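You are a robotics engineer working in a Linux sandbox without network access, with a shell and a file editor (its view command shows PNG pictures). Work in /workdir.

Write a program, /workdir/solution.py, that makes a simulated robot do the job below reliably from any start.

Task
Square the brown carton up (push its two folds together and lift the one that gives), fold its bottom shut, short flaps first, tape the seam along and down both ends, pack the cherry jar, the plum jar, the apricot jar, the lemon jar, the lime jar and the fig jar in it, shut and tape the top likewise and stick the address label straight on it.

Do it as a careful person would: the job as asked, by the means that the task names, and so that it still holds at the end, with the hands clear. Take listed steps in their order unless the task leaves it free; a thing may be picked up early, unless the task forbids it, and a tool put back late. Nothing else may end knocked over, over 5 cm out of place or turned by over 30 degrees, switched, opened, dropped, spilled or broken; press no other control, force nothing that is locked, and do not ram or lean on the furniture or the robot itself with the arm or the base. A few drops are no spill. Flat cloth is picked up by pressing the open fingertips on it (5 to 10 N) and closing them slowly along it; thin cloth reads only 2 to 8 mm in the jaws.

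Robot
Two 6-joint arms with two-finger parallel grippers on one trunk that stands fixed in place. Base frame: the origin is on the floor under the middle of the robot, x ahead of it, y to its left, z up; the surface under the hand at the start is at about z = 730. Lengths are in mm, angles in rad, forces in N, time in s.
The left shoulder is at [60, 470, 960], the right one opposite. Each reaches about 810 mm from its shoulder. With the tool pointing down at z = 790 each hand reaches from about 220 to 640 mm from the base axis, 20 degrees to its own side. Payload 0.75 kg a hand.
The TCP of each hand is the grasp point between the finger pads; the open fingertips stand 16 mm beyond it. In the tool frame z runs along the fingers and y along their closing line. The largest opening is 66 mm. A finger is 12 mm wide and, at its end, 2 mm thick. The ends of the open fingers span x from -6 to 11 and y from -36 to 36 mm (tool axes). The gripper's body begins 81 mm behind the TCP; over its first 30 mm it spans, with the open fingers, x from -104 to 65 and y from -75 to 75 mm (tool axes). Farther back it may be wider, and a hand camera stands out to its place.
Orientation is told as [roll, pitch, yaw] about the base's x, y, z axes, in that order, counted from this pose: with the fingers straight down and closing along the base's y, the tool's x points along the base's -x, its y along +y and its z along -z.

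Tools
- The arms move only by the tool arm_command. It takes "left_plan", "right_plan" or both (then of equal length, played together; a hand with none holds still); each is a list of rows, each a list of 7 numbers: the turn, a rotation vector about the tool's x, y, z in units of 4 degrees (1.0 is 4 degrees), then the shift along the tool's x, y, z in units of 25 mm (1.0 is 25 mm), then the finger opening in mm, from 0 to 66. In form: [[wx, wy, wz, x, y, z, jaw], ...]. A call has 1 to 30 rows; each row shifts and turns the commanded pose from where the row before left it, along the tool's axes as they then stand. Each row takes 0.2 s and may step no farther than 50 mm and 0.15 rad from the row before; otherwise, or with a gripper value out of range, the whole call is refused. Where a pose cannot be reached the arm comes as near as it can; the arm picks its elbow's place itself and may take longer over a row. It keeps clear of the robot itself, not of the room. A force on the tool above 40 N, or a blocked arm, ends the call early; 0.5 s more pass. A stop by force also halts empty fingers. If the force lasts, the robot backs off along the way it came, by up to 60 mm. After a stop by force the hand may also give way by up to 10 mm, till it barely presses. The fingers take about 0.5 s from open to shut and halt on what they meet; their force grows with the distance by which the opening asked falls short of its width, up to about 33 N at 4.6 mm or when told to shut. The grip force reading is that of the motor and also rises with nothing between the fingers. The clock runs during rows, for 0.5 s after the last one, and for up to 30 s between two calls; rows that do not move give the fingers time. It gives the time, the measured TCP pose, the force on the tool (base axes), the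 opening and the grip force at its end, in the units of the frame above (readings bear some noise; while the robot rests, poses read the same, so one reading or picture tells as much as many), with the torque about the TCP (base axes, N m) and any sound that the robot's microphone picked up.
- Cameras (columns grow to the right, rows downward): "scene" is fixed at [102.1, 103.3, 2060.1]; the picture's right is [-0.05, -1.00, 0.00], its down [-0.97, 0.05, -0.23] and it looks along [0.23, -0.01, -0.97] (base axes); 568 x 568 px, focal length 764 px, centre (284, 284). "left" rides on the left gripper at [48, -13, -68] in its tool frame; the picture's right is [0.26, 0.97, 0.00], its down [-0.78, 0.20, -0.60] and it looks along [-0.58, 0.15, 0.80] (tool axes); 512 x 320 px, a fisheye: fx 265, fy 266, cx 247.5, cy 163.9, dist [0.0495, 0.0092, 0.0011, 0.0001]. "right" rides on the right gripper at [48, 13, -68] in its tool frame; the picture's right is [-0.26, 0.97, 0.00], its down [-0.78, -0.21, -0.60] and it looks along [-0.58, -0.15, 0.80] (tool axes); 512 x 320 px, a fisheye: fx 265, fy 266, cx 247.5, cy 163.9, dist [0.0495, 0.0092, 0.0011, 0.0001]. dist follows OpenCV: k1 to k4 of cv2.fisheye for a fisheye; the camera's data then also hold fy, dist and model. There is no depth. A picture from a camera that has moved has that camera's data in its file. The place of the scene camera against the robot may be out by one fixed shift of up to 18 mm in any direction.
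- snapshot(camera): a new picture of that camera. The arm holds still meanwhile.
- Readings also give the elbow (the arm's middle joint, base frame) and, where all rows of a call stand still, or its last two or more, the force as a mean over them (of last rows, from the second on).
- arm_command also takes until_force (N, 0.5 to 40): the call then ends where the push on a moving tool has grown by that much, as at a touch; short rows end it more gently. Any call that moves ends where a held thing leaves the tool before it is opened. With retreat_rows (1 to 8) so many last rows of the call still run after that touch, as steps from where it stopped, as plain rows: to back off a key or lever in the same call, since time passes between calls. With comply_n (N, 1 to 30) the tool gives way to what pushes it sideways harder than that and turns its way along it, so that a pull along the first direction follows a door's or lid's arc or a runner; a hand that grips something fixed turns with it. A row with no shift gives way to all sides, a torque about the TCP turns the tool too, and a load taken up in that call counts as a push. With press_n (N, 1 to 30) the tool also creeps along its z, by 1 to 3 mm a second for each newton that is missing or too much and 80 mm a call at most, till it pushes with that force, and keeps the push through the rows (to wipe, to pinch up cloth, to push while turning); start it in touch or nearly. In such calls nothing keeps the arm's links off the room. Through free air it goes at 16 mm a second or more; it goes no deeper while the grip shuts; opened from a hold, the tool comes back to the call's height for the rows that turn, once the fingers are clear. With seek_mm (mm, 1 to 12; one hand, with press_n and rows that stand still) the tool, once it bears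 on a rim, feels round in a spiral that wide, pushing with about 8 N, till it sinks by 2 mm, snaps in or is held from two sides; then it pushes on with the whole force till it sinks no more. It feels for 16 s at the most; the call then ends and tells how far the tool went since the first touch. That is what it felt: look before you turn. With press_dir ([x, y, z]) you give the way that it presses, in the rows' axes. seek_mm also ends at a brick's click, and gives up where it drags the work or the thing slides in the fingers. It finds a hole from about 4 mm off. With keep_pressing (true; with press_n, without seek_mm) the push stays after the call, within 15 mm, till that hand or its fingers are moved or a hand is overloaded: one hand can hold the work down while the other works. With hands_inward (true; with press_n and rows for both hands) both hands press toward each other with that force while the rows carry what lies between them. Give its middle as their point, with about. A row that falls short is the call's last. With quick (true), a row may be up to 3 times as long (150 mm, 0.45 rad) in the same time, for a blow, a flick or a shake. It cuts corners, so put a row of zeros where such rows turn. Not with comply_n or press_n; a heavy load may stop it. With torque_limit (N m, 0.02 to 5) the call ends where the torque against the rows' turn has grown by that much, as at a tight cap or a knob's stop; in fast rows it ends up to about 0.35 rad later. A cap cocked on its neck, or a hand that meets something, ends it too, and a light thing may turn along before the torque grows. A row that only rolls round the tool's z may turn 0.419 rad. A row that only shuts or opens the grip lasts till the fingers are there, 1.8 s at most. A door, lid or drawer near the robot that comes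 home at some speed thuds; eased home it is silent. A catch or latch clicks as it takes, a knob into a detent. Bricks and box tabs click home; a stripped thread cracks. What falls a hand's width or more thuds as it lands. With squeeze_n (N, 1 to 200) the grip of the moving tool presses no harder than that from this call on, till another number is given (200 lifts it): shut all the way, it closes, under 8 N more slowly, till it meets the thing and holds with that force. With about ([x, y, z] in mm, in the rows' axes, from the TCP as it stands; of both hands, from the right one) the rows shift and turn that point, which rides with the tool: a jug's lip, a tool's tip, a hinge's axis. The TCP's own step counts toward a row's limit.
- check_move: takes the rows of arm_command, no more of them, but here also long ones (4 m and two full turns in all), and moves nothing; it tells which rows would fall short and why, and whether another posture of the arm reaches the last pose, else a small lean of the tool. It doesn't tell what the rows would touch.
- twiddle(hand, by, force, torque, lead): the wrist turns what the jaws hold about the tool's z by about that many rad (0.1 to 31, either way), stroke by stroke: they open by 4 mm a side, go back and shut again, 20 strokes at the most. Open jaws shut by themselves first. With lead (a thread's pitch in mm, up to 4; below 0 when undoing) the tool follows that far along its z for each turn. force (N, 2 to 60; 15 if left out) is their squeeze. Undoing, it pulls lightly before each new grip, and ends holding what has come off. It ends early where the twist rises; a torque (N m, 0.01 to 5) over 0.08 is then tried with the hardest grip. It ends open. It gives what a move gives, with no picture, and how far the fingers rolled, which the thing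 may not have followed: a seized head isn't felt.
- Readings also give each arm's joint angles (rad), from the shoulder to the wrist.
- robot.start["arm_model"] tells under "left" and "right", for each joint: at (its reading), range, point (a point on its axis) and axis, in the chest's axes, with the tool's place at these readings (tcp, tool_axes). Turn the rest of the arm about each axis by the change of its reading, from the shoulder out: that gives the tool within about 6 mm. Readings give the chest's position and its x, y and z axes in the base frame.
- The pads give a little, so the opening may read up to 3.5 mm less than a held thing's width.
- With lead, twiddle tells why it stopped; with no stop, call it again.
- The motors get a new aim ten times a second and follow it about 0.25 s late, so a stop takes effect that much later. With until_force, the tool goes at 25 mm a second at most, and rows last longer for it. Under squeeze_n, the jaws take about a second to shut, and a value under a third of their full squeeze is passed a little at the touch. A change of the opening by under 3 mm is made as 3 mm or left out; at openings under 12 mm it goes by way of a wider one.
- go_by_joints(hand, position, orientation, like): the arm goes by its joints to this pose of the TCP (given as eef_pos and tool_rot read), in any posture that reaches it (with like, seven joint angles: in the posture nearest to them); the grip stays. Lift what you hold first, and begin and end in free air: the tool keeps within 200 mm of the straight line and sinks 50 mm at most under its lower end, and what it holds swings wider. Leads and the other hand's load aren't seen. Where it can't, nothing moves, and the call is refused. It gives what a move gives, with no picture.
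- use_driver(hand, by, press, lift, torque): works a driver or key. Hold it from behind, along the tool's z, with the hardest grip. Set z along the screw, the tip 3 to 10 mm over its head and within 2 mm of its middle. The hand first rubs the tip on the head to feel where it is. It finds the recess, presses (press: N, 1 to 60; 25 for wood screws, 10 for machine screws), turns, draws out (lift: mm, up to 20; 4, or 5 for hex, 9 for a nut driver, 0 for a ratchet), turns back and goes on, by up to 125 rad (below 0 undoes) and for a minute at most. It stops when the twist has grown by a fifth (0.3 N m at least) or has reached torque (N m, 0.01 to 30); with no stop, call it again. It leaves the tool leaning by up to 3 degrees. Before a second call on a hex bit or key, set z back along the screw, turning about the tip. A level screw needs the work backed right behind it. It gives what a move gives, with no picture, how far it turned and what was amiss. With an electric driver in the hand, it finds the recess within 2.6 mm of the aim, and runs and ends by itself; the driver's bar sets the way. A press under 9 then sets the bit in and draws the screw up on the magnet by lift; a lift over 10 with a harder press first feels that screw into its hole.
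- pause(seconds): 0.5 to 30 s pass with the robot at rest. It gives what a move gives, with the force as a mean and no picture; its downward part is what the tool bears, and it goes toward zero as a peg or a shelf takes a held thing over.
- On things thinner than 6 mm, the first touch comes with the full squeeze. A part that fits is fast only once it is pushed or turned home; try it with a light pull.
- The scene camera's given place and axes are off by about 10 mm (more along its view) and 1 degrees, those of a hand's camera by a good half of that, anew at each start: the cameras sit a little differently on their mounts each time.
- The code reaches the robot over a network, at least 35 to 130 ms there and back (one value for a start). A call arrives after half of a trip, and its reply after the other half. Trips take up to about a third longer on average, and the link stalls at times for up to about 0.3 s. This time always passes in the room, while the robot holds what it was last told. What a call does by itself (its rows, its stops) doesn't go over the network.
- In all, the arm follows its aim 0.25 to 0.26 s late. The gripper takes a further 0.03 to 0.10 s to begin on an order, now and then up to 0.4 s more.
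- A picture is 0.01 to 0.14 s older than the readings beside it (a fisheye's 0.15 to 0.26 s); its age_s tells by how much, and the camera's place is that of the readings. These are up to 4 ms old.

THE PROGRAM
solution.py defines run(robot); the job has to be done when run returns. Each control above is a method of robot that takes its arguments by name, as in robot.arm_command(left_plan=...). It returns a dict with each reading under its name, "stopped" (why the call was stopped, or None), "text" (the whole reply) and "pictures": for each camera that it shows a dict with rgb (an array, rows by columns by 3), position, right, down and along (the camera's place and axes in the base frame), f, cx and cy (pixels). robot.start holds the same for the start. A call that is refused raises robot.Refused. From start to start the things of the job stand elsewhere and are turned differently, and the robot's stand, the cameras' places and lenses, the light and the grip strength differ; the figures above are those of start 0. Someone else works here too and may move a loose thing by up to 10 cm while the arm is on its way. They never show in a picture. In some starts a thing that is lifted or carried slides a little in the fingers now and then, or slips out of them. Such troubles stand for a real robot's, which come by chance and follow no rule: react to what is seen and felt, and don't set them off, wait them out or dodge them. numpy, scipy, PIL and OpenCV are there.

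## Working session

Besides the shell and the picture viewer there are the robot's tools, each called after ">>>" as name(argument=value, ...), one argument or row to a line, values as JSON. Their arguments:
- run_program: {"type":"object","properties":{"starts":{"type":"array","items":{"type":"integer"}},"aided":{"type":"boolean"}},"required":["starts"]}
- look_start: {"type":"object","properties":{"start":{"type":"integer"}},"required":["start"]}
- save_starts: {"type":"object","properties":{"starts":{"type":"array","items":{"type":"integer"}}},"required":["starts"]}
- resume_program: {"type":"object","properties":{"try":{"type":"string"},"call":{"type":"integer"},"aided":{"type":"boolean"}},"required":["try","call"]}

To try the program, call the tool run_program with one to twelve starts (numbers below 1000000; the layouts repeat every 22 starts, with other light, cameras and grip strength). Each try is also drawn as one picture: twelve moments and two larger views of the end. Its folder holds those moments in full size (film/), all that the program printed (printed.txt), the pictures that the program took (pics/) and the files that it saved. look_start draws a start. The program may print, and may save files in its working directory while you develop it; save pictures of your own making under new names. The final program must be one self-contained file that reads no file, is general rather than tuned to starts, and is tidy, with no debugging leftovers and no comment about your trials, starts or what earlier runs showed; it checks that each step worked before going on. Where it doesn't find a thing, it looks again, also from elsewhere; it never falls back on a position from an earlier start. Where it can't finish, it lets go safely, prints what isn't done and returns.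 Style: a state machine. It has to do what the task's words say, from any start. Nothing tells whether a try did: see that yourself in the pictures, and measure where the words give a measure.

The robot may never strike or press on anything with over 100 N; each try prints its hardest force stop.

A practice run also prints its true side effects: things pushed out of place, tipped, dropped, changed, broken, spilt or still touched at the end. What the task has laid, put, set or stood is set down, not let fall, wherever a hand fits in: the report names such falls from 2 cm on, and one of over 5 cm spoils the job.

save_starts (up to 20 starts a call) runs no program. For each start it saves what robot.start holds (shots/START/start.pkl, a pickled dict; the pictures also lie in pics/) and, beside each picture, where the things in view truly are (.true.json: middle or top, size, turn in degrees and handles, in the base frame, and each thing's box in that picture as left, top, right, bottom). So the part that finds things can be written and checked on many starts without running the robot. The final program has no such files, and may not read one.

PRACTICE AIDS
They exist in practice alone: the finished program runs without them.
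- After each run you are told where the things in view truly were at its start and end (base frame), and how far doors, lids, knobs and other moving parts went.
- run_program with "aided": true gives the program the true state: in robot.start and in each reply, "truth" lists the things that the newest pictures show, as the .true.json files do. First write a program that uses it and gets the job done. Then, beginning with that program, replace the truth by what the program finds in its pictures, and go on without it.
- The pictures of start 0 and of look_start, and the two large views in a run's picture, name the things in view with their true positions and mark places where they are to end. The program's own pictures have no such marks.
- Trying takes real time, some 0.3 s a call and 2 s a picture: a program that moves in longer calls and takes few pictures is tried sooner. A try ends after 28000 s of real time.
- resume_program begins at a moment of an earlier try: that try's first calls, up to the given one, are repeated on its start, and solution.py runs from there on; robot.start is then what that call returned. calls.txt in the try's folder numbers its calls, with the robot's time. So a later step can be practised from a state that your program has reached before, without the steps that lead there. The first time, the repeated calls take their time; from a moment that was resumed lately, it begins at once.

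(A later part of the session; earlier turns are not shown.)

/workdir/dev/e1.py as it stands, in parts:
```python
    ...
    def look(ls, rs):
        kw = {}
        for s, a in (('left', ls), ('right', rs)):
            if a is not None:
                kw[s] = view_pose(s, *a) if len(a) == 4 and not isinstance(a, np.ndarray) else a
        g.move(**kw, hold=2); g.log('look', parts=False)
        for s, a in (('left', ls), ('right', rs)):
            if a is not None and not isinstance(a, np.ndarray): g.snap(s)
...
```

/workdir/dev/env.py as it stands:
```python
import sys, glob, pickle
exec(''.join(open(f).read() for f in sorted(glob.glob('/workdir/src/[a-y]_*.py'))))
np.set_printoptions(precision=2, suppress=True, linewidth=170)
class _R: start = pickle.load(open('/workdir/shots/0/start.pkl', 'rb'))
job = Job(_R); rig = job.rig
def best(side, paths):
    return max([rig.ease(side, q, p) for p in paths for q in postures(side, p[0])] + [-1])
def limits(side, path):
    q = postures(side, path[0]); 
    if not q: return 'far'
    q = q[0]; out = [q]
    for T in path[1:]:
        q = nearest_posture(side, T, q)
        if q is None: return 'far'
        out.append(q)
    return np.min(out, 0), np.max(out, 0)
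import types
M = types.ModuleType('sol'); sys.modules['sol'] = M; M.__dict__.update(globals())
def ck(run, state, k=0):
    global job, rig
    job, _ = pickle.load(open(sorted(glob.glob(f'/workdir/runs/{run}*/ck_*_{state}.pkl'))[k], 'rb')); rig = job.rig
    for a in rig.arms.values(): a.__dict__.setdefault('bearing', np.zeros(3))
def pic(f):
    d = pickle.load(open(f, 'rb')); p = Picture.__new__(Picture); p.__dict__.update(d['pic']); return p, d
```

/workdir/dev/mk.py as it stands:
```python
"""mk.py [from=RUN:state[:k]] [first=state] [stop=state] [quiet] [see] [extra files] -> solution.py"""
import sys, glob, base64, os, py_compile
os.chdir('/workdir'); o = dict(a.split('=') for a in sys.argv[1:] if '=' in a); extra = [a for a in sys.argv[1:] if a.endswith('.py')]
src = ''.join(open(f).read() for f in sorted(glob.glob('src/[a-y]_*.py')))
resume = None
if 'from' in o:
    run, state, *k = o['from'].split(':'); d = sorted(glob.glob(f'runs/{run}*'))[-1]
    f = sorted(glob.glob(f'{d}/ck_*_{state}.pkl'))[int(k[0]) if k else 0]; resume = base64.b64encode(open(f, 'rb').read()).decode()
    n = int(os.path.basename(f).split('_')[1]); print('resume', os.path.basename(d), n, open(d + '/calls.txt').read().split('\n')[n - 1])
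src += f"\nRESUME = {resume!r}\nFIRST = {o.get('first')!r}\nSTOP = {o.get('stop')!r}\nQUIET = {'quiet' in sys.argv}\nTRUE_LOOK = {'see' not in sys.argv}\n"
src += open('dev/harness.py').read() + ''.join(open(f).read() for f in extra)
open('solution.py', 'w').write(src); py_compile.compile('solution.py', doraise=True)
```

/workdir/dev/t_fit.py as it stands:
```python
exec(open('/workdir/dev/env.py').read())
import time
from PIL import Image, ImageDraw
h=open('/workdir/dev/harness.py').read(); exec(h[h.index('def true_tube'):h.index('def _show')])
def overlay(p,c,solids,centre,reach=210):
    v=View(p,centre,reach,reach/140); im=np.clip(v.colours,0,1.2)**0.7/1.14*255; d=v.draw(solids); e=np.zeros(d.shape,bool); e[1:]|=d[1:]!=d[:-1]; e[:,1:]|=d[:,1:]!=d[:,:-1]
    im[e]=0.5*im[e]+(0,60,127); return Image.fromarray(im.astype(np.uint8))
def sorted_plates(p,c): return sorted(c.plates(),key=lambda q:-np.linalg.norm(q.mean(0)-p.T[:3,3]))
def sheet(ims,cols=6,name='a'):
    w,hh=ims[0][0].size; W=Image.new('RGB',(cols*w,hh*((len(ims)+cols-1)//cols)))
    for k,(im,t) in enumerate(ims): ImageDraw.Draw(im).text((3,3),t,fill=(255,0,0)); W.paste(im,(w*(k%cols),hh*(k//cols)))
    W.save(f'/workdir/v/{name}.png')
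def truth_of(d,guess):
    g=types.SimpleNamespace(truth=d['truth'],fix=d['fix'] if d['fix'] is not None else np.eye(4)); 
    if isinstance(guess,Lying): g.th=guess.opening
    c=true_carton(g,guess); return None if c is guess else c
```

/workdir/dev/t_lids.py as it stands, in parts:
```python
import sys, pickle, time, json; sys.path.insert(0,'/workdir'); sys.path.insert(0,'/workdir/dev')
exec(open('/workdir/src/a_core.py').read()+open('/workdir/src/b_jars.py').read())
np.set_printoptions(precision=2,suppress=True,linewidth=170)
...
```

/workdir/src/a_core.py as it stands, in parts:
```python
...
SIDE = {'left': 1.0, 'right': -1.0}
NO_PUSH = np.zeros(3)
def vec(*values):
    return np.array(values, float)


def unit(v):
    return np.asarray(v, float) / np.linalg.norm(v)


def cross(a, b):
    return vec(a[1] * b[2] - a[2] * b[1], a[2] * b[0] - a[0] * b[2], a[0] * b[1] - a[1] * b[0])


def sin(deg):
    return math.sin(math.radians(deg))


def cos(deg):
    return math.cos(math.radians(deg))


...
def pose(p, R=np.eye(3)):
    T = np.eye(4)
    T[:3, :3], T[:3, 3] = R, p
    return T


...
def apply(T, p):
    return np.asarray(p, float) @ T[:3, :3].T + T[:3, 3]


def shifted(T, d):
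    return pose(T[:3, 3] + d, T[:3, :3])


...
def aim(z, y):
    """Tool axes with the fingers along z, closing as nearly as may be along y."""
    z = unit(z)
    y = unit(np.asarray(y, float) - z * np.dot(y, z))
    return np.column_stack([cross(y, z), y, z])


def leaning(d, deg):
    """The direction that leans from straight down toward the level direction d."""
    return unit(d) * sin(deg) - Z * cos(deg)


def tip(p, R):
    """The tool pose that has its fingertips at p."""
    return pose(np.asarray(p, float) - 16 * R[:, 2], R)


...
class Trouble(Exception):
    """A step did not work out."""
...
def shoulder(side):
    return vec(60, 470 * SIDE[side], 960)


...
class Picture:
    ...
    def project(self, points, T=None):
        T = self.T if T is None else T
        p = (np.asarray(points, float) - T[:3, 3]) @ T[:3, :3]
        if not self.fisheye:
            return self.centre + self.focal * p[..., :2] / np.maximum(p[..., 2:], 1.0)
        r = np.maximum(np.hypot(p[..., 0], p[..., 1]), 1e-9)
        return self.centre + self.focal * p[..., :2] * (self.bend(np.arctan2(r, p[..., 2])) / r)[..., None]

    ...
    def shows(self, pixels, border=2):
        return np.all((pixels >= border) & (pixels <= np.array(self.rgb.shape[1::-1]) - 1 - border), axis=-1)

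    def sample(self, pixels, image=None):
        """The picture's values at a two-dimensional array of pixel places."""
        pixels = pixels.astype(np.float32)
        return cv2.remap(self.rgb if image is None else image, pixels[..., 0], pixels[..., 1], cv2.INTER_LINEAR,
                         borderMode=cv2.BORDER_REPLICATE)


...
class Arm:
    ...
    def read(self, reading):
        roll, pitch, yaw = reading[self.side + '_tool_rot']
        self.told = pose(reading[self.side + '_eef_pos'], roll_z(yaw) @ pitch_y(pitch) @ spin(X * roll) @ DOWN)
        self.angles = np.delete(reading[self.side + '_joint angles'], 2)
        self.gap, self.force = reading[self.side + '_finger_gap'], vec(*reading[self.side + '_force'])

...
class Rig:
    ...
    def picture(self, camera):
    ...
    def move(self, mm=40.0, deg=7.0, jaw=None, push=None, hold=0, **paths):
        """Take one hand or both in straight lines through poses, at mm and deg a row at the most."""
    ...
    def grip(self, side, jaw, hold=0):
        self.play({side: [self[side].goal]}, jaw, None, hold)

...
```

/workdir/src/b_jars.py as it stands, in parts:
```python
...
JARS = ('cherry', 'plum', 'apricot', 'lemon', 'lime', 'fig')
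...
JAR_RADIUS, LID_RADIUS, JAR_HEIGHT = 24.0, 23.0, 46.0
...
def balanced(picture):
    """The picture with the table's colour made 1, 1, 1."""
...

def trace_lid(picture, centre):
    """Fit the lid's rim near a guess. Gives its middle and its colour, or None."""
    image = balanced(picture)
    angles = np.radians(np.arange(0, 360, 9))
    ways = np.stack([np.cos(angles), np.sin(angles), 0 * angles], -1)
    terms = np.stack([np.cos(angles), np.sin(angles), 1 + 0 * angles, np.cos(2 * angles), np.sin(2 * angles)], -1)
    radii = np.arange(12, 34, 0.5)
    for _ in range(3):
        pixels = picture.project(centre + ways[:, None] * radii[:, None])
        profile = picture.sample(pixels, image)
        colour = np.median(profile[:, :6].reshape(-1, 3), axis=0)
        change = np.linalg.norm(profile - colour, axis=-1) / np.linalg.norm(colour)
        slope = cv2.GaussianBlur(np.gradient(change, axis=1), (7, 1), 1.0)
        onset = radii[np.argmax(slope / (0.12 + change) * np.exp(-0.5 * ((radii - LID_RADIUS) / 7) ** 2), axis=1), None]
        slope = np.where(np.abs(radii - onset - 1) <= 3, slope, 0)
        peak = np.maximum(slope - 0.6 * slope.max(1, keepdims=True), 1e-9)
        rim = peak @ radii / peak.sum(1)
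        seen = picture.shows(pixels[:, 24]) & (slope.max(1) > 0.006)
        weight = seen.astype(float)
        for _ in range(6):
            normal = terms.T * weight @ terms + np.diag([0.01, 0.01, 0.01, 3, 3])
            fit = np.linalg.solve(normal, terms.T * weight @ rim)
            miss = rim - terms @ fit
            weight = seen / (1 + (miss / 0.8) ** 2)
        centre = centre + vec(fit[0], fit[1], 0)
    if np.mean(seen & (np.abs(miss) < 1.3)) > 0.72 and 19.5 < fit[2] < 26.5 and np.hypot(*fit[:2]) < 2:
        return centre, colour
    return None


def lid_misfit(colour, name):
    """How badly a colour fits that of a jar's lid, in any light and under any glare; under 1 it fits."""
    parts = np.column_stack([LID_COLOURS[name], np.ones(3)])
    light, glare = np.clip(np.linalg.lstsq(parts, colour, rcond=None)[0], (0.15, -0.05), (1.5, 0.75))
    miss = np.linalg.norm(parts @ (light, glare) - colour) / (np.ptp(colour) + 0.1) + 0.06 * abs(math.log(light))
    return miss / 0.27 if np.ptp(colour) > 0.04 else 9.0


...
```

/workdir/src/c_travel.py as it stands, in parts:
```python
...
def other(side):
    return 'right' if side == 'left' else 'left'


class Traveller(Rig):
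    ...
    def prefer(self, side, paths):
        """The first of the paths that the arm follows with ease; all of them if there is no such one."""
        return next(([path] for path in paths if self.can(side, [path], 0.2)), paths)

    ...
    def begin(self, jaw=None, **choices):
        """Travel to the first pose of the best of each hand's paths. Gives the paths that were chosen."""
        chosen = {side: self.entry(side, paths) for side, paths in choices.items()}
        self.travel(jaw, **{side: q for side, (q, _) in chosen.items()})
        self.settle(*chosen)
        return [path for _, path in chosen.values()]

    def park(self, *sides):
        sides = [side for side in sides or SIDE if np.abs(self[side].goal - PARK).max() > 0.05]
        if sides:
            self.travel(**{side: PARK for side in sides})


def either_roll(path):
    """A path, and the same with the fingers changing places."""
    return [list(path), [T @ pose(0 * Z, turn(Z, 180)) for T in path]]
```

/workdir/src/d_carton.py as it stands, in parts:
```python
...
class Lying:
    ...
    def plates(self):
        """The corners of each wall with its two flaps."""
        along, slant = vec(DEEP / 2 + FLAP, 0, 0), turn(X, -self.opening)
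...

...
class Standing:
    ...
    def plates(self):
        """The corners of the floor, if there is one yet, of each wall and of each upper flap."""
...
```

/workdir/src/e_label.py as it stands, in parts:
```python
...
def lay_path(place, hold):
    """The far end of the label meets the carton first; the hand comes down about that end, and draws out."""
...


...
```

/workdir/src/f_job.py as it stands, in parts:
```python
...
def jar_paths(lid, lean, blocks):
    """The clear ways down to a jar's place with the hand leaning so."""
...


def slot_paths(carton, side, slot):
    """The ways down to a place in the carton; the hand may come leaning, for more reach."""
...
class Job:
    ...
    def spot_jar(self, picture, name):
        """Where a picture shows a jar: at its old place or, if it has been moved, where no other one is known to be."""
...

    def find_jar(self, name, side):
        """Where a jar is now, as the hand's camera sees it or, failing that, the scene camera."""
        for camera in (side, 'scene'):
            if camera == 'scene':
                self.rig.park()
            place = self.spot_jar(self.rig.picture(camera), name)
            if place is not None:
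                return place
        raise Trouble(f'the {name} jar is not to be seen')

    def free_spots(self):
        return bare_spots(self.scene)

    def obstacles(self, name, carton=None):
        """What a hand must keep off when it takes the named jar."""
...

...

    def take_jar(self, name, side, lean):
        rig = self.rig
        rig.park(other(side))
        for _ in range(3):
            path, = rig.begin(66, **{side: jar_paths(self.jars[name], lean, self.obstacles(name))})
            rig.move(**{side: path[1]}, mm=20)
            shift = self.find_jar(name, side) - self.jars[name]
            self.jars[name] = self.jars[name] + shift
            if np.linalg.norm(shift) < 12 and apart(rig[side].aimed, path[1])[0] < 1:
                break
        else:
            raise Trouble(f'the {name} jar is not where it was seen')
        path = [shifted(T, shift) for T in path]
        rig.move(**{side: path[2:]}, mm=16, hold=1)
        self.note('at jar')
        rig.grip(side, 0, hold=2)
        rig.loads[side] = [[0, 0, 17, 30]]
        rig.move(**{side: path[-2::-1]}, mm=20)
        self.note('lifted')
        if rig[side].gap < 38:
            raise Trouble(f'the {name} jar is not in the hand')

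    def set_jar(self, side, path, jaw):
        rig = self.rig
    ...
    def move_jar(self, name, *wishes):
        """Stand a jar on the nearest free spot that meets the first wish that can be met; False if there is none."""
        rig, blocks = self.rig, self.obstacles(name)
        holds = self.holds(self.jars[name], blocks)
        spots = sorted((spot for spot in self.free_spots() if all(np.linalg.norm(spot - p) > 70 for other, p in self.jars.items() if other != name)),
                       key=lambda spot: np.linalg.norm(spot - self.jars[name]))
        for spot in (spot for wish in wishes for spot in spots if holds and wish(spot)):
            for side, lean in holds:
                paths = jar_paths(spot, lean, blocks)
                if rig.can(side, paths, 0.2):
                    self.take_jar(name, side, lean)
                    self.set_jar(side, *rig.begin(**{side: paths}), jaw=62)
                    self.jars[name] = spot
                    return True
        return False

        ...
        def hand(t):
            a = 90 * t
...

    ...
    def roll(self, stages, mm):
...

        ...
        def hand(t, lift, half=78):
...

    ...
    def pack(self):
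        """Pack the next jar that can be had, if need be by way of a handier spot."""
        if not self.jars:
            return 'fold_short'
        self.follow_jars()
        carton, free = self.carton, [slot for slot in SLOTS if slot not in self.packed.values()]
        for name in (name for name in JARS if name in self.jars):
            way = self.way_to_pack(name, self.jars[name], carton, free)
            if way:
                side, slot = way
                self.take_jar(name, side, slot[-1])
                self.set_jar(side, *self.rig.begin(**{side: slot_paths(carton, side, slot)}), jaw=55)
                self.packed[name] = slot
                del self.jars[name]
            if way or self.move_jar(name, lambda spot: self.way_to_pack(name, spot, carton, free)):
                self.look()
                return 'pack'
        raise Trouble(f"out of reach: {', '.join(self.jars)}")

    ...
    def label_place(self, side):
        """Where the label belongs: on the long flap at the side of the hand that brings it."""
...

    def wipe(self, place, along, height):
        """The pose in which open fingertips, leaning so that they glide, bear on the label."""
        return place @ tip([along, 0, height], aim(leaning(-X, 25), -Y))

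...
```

View /workdir/v/a.png

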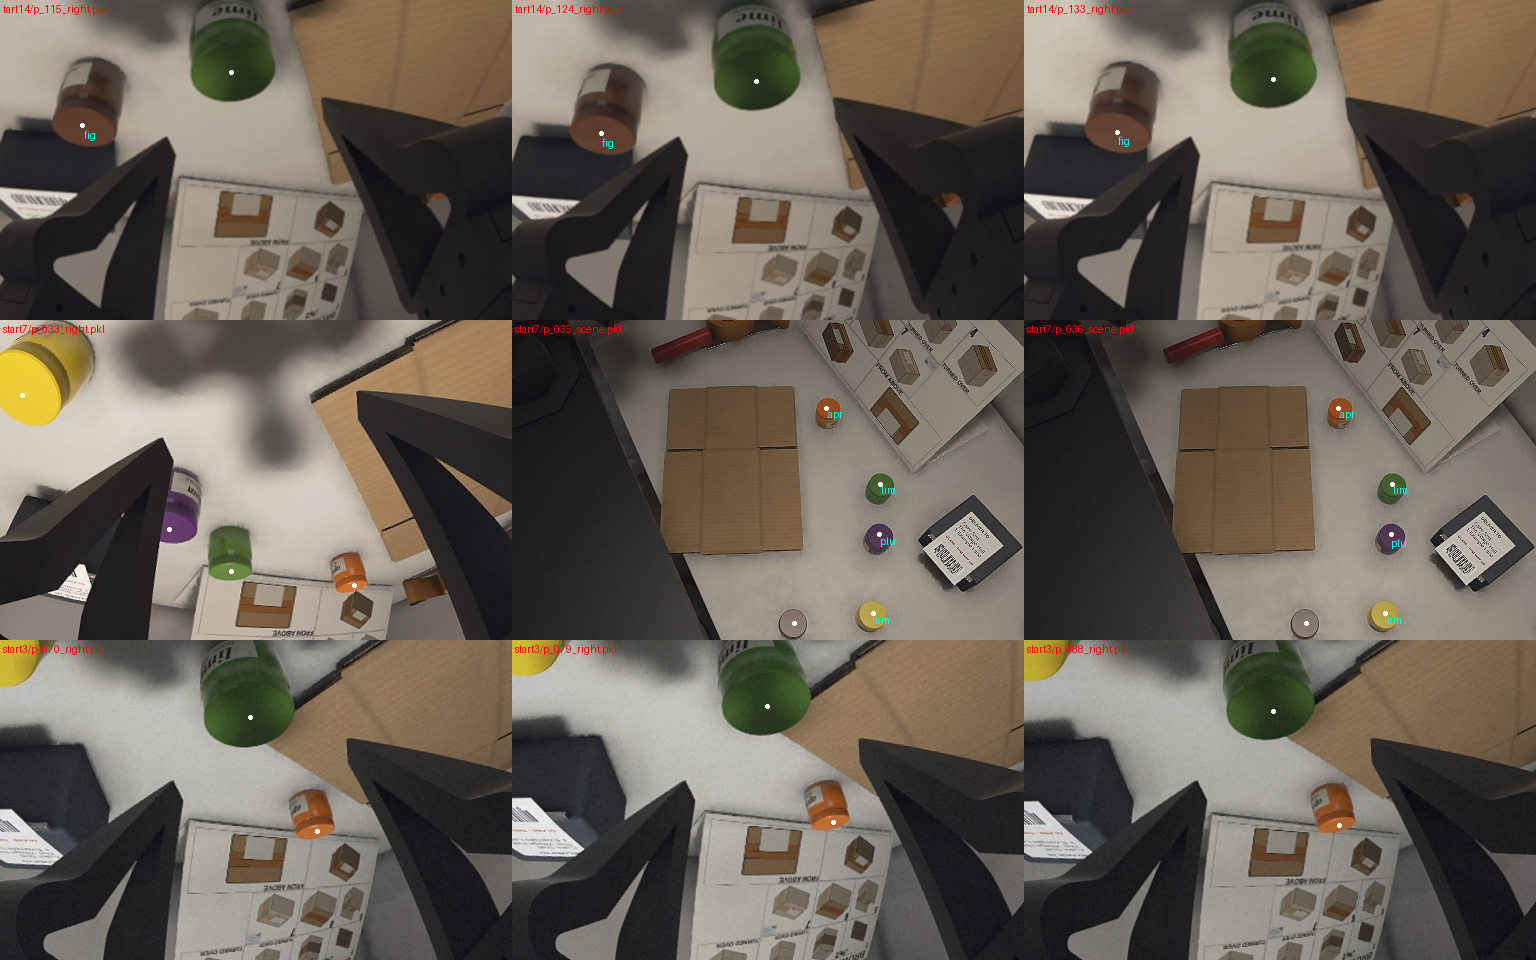

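```bash
cd /workdir && cat > /tmp/t3.py <<'E'
exec(open('/workdir/dev/t_fit.py').read())
old=trace_lid
def trace_lid(picture, centre, LUM=0.6, PR=0.3):
    image = balanced(picture)
    angles = np.radians(np.arange(0, 360, 9))
    ways = np.stack([np.cos(angles), np.sin(angles), 0 * angles], -1)
    terms = np.stack([np.cos(angles), np.sin(angles), 1 + 0 * angles, np.cos(2 * angles), np.sin(2 * angles)], -1)
    radii = np.arange(12, 34, 0.5)
    far = ways @ unit(centre - picture.T[:3, 3]) > -0.1
    for _ in range(3):
        pixels = picture.project(centre + ways[:, None] * radii[:, None])
        profile = picture.sample(pixels, image)
        colour = np.median(profile[:, :6].reshape(-1, 3), axis=0)
        own = cv2.blur(np.vstack([profile[-2:, :8], profile[:, :8], profile[:2, :8]]).mean(1, keepdims=True), (1, 3))[2:-2]
        change = np.linalg.norm(profile - own, axis=-1) / (np.linalg.norm(own,axis=-1)+LUM)*(1+LUM)
        slope = cv2.GaussianBlur(np.gradient(change, axis=1), (7, 1), 1.0)
        onset = radii[np.argmax(slope / (0.12 + change) * np.exp(-0.5 * ((radii - LID_RADIUS) / 7) ** 2), axis=1), None]
        slope = np.where(np.abs(radii - onset - 1) <= 3, slope, 0)
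        peak = np.maximum(slope - 0.6 * slope.max(1, keepdims=True), 1e-9)
        rim = peak @ radii / peak.sum(1) - LID_RADIUS
        seen = picture.shows(pixels[:, 24]) & (slope.max(1) > 0.006)
        trust = seen * np.minimum(slope.max(1)/0.03,1)
        weight = trust
        for _ in range(6):
            normal = terms.T * weight @ terms + np.diag([0.01, 0.01, PR, 3, 3])
            fit = np.linalg.solve(normal, terms.T * weight @ rim)
            miss = rim - terms @ fit
            weight = trust / (1 + (miss / 0.8) ** 2)
        centre = centre + vec(fit[0], fit[1], 0)
    good=seen & (np.abs(miss) < 1.3)
    if max(good.mean(),good[far].mean()-0.1) > 0.72 and abs(fit[2]) < 3.5 and np.hypot(*fit[:2]) < 2:
        return centre, colour
    return None
data=[]
for f in sorted(glob.glob('/workdir/runs/090*/p_*.pkl')+glob.glob('/workdir/runs/07[5-9]*/p_*.pkl')):
    p,d=pic(f)
    if d['state'] not in('make_room','pack','draw_near') or d['fix'] is None: continue
    for n in JARS:
        t=d['truth'].get(n+' jar')
        if t and t['centre'][2]<754.5:
            q=apply(d['fix'],vec(*t['centre'][:2],776)); 
            if p.shows(p.project(q),10) and (p.camera=='scene' or np.linalg.norm(q-p.T[:3,3])<175): data.append((f[-26:],n,p,q))
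rng=np.random.default_rng(0); offs=[vec(*rng.normal(0,2.5,2),0) for _ in data]
for name,fn in (('old',old),('new',trace_lid),('new0',lambda p,c:trace_lid(p,c,0.0)),('pr3',lambda p,c:trace_lid(p,c,0.6,3))):
    for cam in (0,1):
        R=[(f,n,fn(p,q+o),q) for (f,n,p,q),o in zip(data,offs) if (p.camera=='scene')==cam]
        e=np.array([np.linalg.norm(l[0]-q) for f,n,l,q in R if l]); print(name,cam,len(R),len(e),np.percentile(e,[50,90,100]).round(1),[(f[-16:-9],n) for f,n,l,q in R if not l][:12] if not cam else '')
E
timeout 500 python3 /tmp/t3.py
```

```text
old 0 37 22 [0.9 2.5 3.9] [('/p_340_', 'plum'), ('/p_340_', 'plum'), ('/p_340_', 'plum'), ('/p_360_', 'apricot'), ('/p_412_', 'plum'), ('/p_474_', 'apricot'), ('/p_480_', 'apricot'), ('/p_032_', 'lemon'), ('/p_115_', 'lime'), ('/p_124_', 'lime'), ('/p_133_', 'lime'), ('/p_070_', 'lime')]
old 1 199 182 [1.  2.5 4. ] 
new 0 37 33 [1.  3.3 4.7] [('/p_340_', 'plum'), ('/p_340_', 'plum'), ('/p_412_', 'plum'), ('/p_033_', 'lemon')]
new 1 199 188 [0.9 2.4 4. ] 
new0 0 37 33 [1.  2.6 3.6] [('/p_340_', 'plum'), ('/p_340_', 'plum'), ('/p_412_', 'plum'), ('/p_033_', 'lemon')]
new0 1 199 189 [1.  2.4 4. ] 
pr3 0 37 33 [1.  2.2 3.6] [('/p_340_', 'plum'), ('/p_340_', 'plum'), ('/p_412_', 'plum'), ('/p_033_', 'lemon')]
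pr3 1 199 185 [0.9 2.5 4. ] 
```

```bash
cd /workdir && python3 - <<'E'
s=open('src/b_jars.py').read()
a=s.index("def trace_lid"); b=s.index("def lid_misfit")
s=s[:a]+'''def trace_lid(picture, centre):
    """Fit the lid's rim near a guess; its near half may not show against the jar. Gives its middle and its colour, or None."""
    image = balanced(picture)
    angles = np.radians(np.arange(0, 360, 9))
    ways = np.stack([np.cos(angles), np.sin(angles), 0 * angles], -1)
    terms = np.stack([np.cos(angles), np.sin(angles), 1 + 0 * angles, np.cos(2 * angles), np.sin(2 * angles)], -1)
    radii, far = np.arange(12, 34, 0.5), ways @ unit(centre - picture.T[:3, 3]) > -0.1
    for _ in range(3):
        pixels = picture.project(centre + ways[:, None] * radii[:, None])
        profile = picture.sample(pixels, image)
        inner = sum(np.roll(profile[:, :8].mean(1, keepdims=True), k, 0) for k in (-1, 0, 1)) / 3
        change = np.linalg.norm(profile - inner, axis=-1) / (np.linalg.norm(inner, axis=-1) + 1e-3)
        slope = cv2.GaussianBlur(np.gradient(change, axis=1), (7, 1), 1.0)
        onset = radii[np.argmax(slope / (0.12 + change) * np.exp(-0.5 * ((radii - LID_RADIUS) / 7) ** 2), axis=1), None]
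        slope = np.where(np.abs(radii - onset - 1) <= 3, slope, 0)
        peak = np.maximum(slope - 0.6 * slope.max(1, keepdims=True), 1e-9)
        rim = peak @ radii / peak.sum(1) - LID_RADIUS
        seen = picture.shows(pixels[:, 24]) & (slope.max(1) > 0.006)
        weight = trust = seen * np.minimum(slope.max(1) / 0.03, 1)
        for _ in range(6):
            normal = terms.T * weight @ terms + np.diag([0.01, 0.01, 0.5, 3, 3])
            fit = np.linalg.solve(normal, terms.T * weight @ rim)
            miss = rim - terms @ fit
            weight = trust / (1 + (miss / 0.8) ** 2)
        centre = centre + vec(fit[0], fit[1], 0)
    good = seen & (np.abs(miss) < 1.3)
    if max(good.mean(), good[far].mean() - 0.1) > 0.72 and abs(fit[2]) < 3.5 and np.hypot(*fit[:2]) < 2:
        return centre, np.median(profile[:, :6].reshape(-1, 3), axis=0)
    return None


'''+s[b:]
open('src/b_jars.py','w').write(s)

s=open('src/c_travel.py').read()
s=s.replace('''

def either_roll(path):''','''
    def peek(self, side, target, distance=320):
        """A picture of a place from an empty hand, which has it in view above its open fingers."""
        toward = unit((target - shoulder(side)) * (1, 1, 0))
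        views = [[pose(target - far * leaning(toward, tilt), aim(leaning(toward, tilt - 16), cross(Z, toward)))]
                 for far in (distance, 0.8 * distance) for tilt in (25, 38, 52, 10, 65, -5)]
        self.park(other(side))
        self.begin(66, **{side: self.prefer(side, views)})
        return self.picture(side)


def either_roll(path):''')
open('src/c_travel.py','w').write(s)

s=open('src/f_job.py').read()
a=s.index("    def find_jar("); b=s.index("    def free_spots")
s=s[:a]+'''    def pictures_of(self, place, distance=320):
        """Pictures of a place, one after another: by the scene camera and by each hand."""
        self.rig.park()
        self.scene = self.rig.picture('scene')
        yield self.scene
        for side in sorted(SIDE, key=lambda side: np.linalg.norm(place - shoulder(side))):
            yield self.rig.peek(side, place, distance)

    def find_jar(self, name):
        for picture in self.pictures_of(self.jars[name]):
            place = self.spot_jar(picture, name)
            if place is not None:
                return place
        raise Trouble(f'the {name} jar is not to be seen')

'''+s[b:]
a=s.index("    def take_jar("); b=s.index("        rig.move(**{side: path[2:]}, mm=16, hold=1)\n        self.note('at jar')")
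s=s[:a]+'''    def go_over_jar(self, name, side, lean):
        """Bring a hand over a jar and make sure that it is still there. Gives the hand's way down, or None."""
        rig, old = self.rig, self.jars[name]
        rig.park(other(side))
        path, = rig.begin(66, **{side: jar_paths(old, lean, self.obstacles(name))})
        rig.move(**{side: path[1]}, mm=20)
        seen = self.spot_jar(rig.picture(side), name)
        self.jars[name] = self.find_jar(name) if seen is None else seen
        shift = self.jars[name] - old
        if np.linalg.norm(shift) > 12:
            return None
        if seen is None:
            rig.park(other(side))
            rig.begin(66, **{side: [path]})
            rig.move(**{side: path[1]}, mm=20)
        return [shifted(T, shift) for T in path]

    def take_jar(self, name, side, lean):
        """Lift a jar; False if it turns out to stand elsewhere."""
        rig, path = self.rig, self.go_over_jar(name, side, lean)
        if path is None:
            return False
'''+s[b:]
s=s.replace('''            raise Trouble(f'the {name} jar is not in the hand')
''','''            raise Trouble(f'the {name} jar is not in the hand')
        return True
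''')
s=s.replace('''                    self.take_jar(name, side, lean)
                    self.set_jar(side, *rig.begin(**{side: paths}), jaw=62)
                    self.jars[name] = spot
                    return True
''','''                    if self.take_jar(name, side, lean):
                        self.set_jar(side, *rig.begin(**{side: paths}), jaw=62)
                        self.jars[name] = spot
                    return True
''')
s=s.replace('''            if way:
                side, slot = way
                self.take_jar(name, side, slot[-1])
                self.set_jar(side, *self.rig.begin(**{side: slot_paths(carton, side, slot)}), jaw=55)
                self.packed[name] = slot
                del self.jars[name]
''','''            if way:
                side, slot = way
                if self.take_jar(name, side, slot[-1]):
                    self.set_jar(side, *self.rig.begin(**{side: slot_paths(carton, side, slot)}), jaw=55)
                    self.packed[name] = slot
                    del self.jars[name]
''')
a=s.index("    def wipe(")
s=s[:a]+'''    def press_label(self, side, place, spots):
        """Press on the label with open fingertips at spots along it; they would drag it if they slid."""
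        rig, path = self.rig, [place @ tip([spots[0], 0, 70], aim(leaning(-X, 25), -Y))]
        path += [shifted(path[0], place[:3, :3] @ (along - spots[0], 0, height - 70)) for along in spots for height in (12, 1)]
        path, = rig.begin(40, **{side: either_roll([*path, shifted(path[-1], 70 * Z)])})
        for above, down in zip(path[1:-1:2], path[2::2]):
            rig.move(**{side: above}, mm=15)
            rig.move(**{side: [down] * 2}, mm=6, push=-8 * Z, hold=1)
            self.note('pressed')
            rig.move(**{side: [above] * 2}, mm=12, push=NO_PUSH)
        rig.move(**{side: path[-1]}, mm=25)

    def lay_label(self):
        rig, (side, hold) = self.rig, self.label_hand
        place = self.label_place(side)
        path, = rig.begin(**{side: [lay_path(place, hold)]})
        rig.picture('scene')
        rig.move(**{side: path[1:-1]}, mm=8, hold=1)
        self.note('laid')
        self.press_label(other(side), place, (48, 28, 8))
        rig.grip(side, 14, hold=1)
        rig.move(**{side: [path[-1], shifted(path[-1], 60 * Z)]}, mm=8)
        rig.park(side)
        self.press_label(other(side), place, (-12, -32, -50))
        self.look()
        return 'end'
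'''
open('src/f_job.py','w').write(s)
E
cat > dev/x9.py <<'E'


_look0 = Job.look
def _look_more(self, park=True):
    g = self.rig
    if park and g.state in ('square', 'stand', 'fold_short', 'fold_long', 'press_long', 'return_gun', 'flip', 'spread', 'fold_over', 'survey', 'lay_label') and self.carton is not None:
        p = np.vstack(self.carton.plates()).mean(0)
        for side in SIDE: g.peek(side, p, 340)
    _look0(self, park)
Job.look = _look_more
E
cat dev/dry.py dev/dry_stubs.py; cat dev/t_cal2.py
```

```text
"""dry run of solution.py on a kinematic stand-in"""
import sys, pickle, time
sys.path.insert(0, '/workdir/dev')
exec(compile(open('/workdir/solution.py').read(), 'solution.py', 'exec'))
from layouts import flat, true_things
DRY = True; st = int(sys.argv[1]) if len(sys.argv) > 1 else 0
c, yaw, a, b = flat(st); DRY_FLAT = (*(c + 75 * b), yaw, 2)
PLAY[:] = 0; SAG[:] = 0; STIFFNESS[:] = 1e9
class Fake:
    class Refused(Exception): pass
    def __init__(s):
        s.start = pickle.load(open(f'/workdir/shots/{st}/start.pkl', 'rb')); s.start.pop('truth', None); s.t = 0; s.q = {k: np.delete(s.start[k + '_joint angles'], 2) for k in SIDE}; s.jaw = {k: 66 for k in SIDE}; s.worst = {}
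    def reply(s):
        r = dict(s.start, text='', stopped=None, time=s.t)
        for k in SIDE:
            T = forward(k, s.q[k]); R = T[:3, :3] @ DOWN
            r.update({k + '_eef_pos': T[:3, 3], k + '_joint angles': np.insert(s.q[k], 2, 0), k + '_finger_gap': s.jaw[k], k + '_tool_rot': [math.atan2(R[2, 1], R[2, 2]), -math.asin(np.clip(R[2, 0], -1, 1)), math.atan2(R[1, 0], R[0, 0])]})
        return r
    def arm_command(s, **p):
        plans = {k: p[k + '_plan'] for k in SIDE if k + '_plan' in p}; n = len(next(iter(plans.values()))); s.t += 0.2 * n + 0.7
        for i in range(n):
            for k, rows in plans.items():
                r = rows[i]; q = nearest_posture(k, forward(k, s.q[k]) @ pose(np.array(r[3:6]) * 25, spin(np.radians(r[:3]) * 4)), s.q[k]); s.q[k] = q; s.jaw[k] = r[6]
                w = s.worst.setdefault(G.state, {}); w[k] = min(w.get(k, 9), margin(k, q)); pts, rad = arm_balls(k, q)
                w['room'] = min(w.get('room', 999), min((bl.distance(pts[2:]) - rad[2:] + (50 if j == 0 else 0)).min() for j, bl in enumerate(ROOM)))
            (p1, r1), (p2, r2) = [arm_balls(k, s.q[k]) for k in SIDE]; w['arms'] = min(w.get('arms', 999), (np.linalg.norm(p1[:, None] - p2, axis=-1) - r1[:, None] - r2).min()); w['t'] = s.t
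        return s.reply()
    def go_by_joints(s, hand, like, **k): s.q[hand] = np.delete(like, 2); s.t += 2; print('   by joints', hand); return s.reply()
    def pause(s, seconds): s.t += seconds; return s.reply()
    def snapshot(s, camera): return s.reply()
def calibrate(rig, pictures): return {k: vec(*true_things(st)[k + ' jar']['centre'][:2], LID_LEVEL) for k in JARS if k + ' jar' in true_things(st)}
_init = Job.__init__
def _i(self, robot):
    global G; _init(self, robot); G = self.rig
Job.__init__ = _i
exec(open('/workdir/dev/dry_stubs.py').read())
R = Fake(); t0 = time.time(); run(R)
for k, w in R.worst.items(): print(f'{k:12s}', ' '.join(f'{a}={b:.2f}' if a in SIDE else f'{a}={b:.0f}' for a, b in w.items()))
print('cpu %.1f' % (time.time() - t0))
Job.find_jar = lambda self, name, side: self.jars[name]
def _spots(self):
    lab = true_things(st).get('address label', {'centre': [600, -100]})['centre']; lo = {21: -125, 3: -225, 14: -225}.get(st, -275); out = []
    for x in range(260, 610, 15):
        for y in range(lo, 400, 15):
            p = vec(x, y, LID_LEVEL)
            if np.abs(p[:2] - lab[:2]).max() > 110 and np.max(np.abs(apply(inv(self.carton.middle), p))[:2] - FLAT_HALF[:2]) > 44: out.append(p)
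    return out
Job.free_spots = _spots
_grip = Rig.grip
def _g(self, side, jaw, hold=0):
    _grip(self, side, 47 if jaw == 0 and self.state in ('make_room', 'pack') else jaw, hold)
Rig.grip = _g
Rig.touch_down = lambda self, *sides, reach=0: [6] * len(sides)
exec(open('/workdir/dev/t_cal.py').read().split("if __name__=='__main__':\n  for st")[0])
for st in (2,9):
    g,P,jars=survey(st); print(st)
    LOG=pickle.load(open(f'/workdir/runs/040_start{st}/survey.pkl','rb'))[2]
    for p in P:
        o=[]
        for k in jars:
            l=trace_lid(p,jars[k])
            if l: o.append(np.round(p.project(jars[k])-p.project(l[0]),1).tolist())
        d=None if p.camera=='scene' else min((p.angles-d[p.camera][0] for n,d in LOG),key=lambda v:np.abs(v).sum())
        print('  ',p.camera,o,None if d is None else np.degrees(d), None if d is None else (inv(p.hand)@p.told)[:3,3])
```

```bash
cd /workdir && python3 dev/mk.py quiet dev/x9.py
```

```text
(no output)
```

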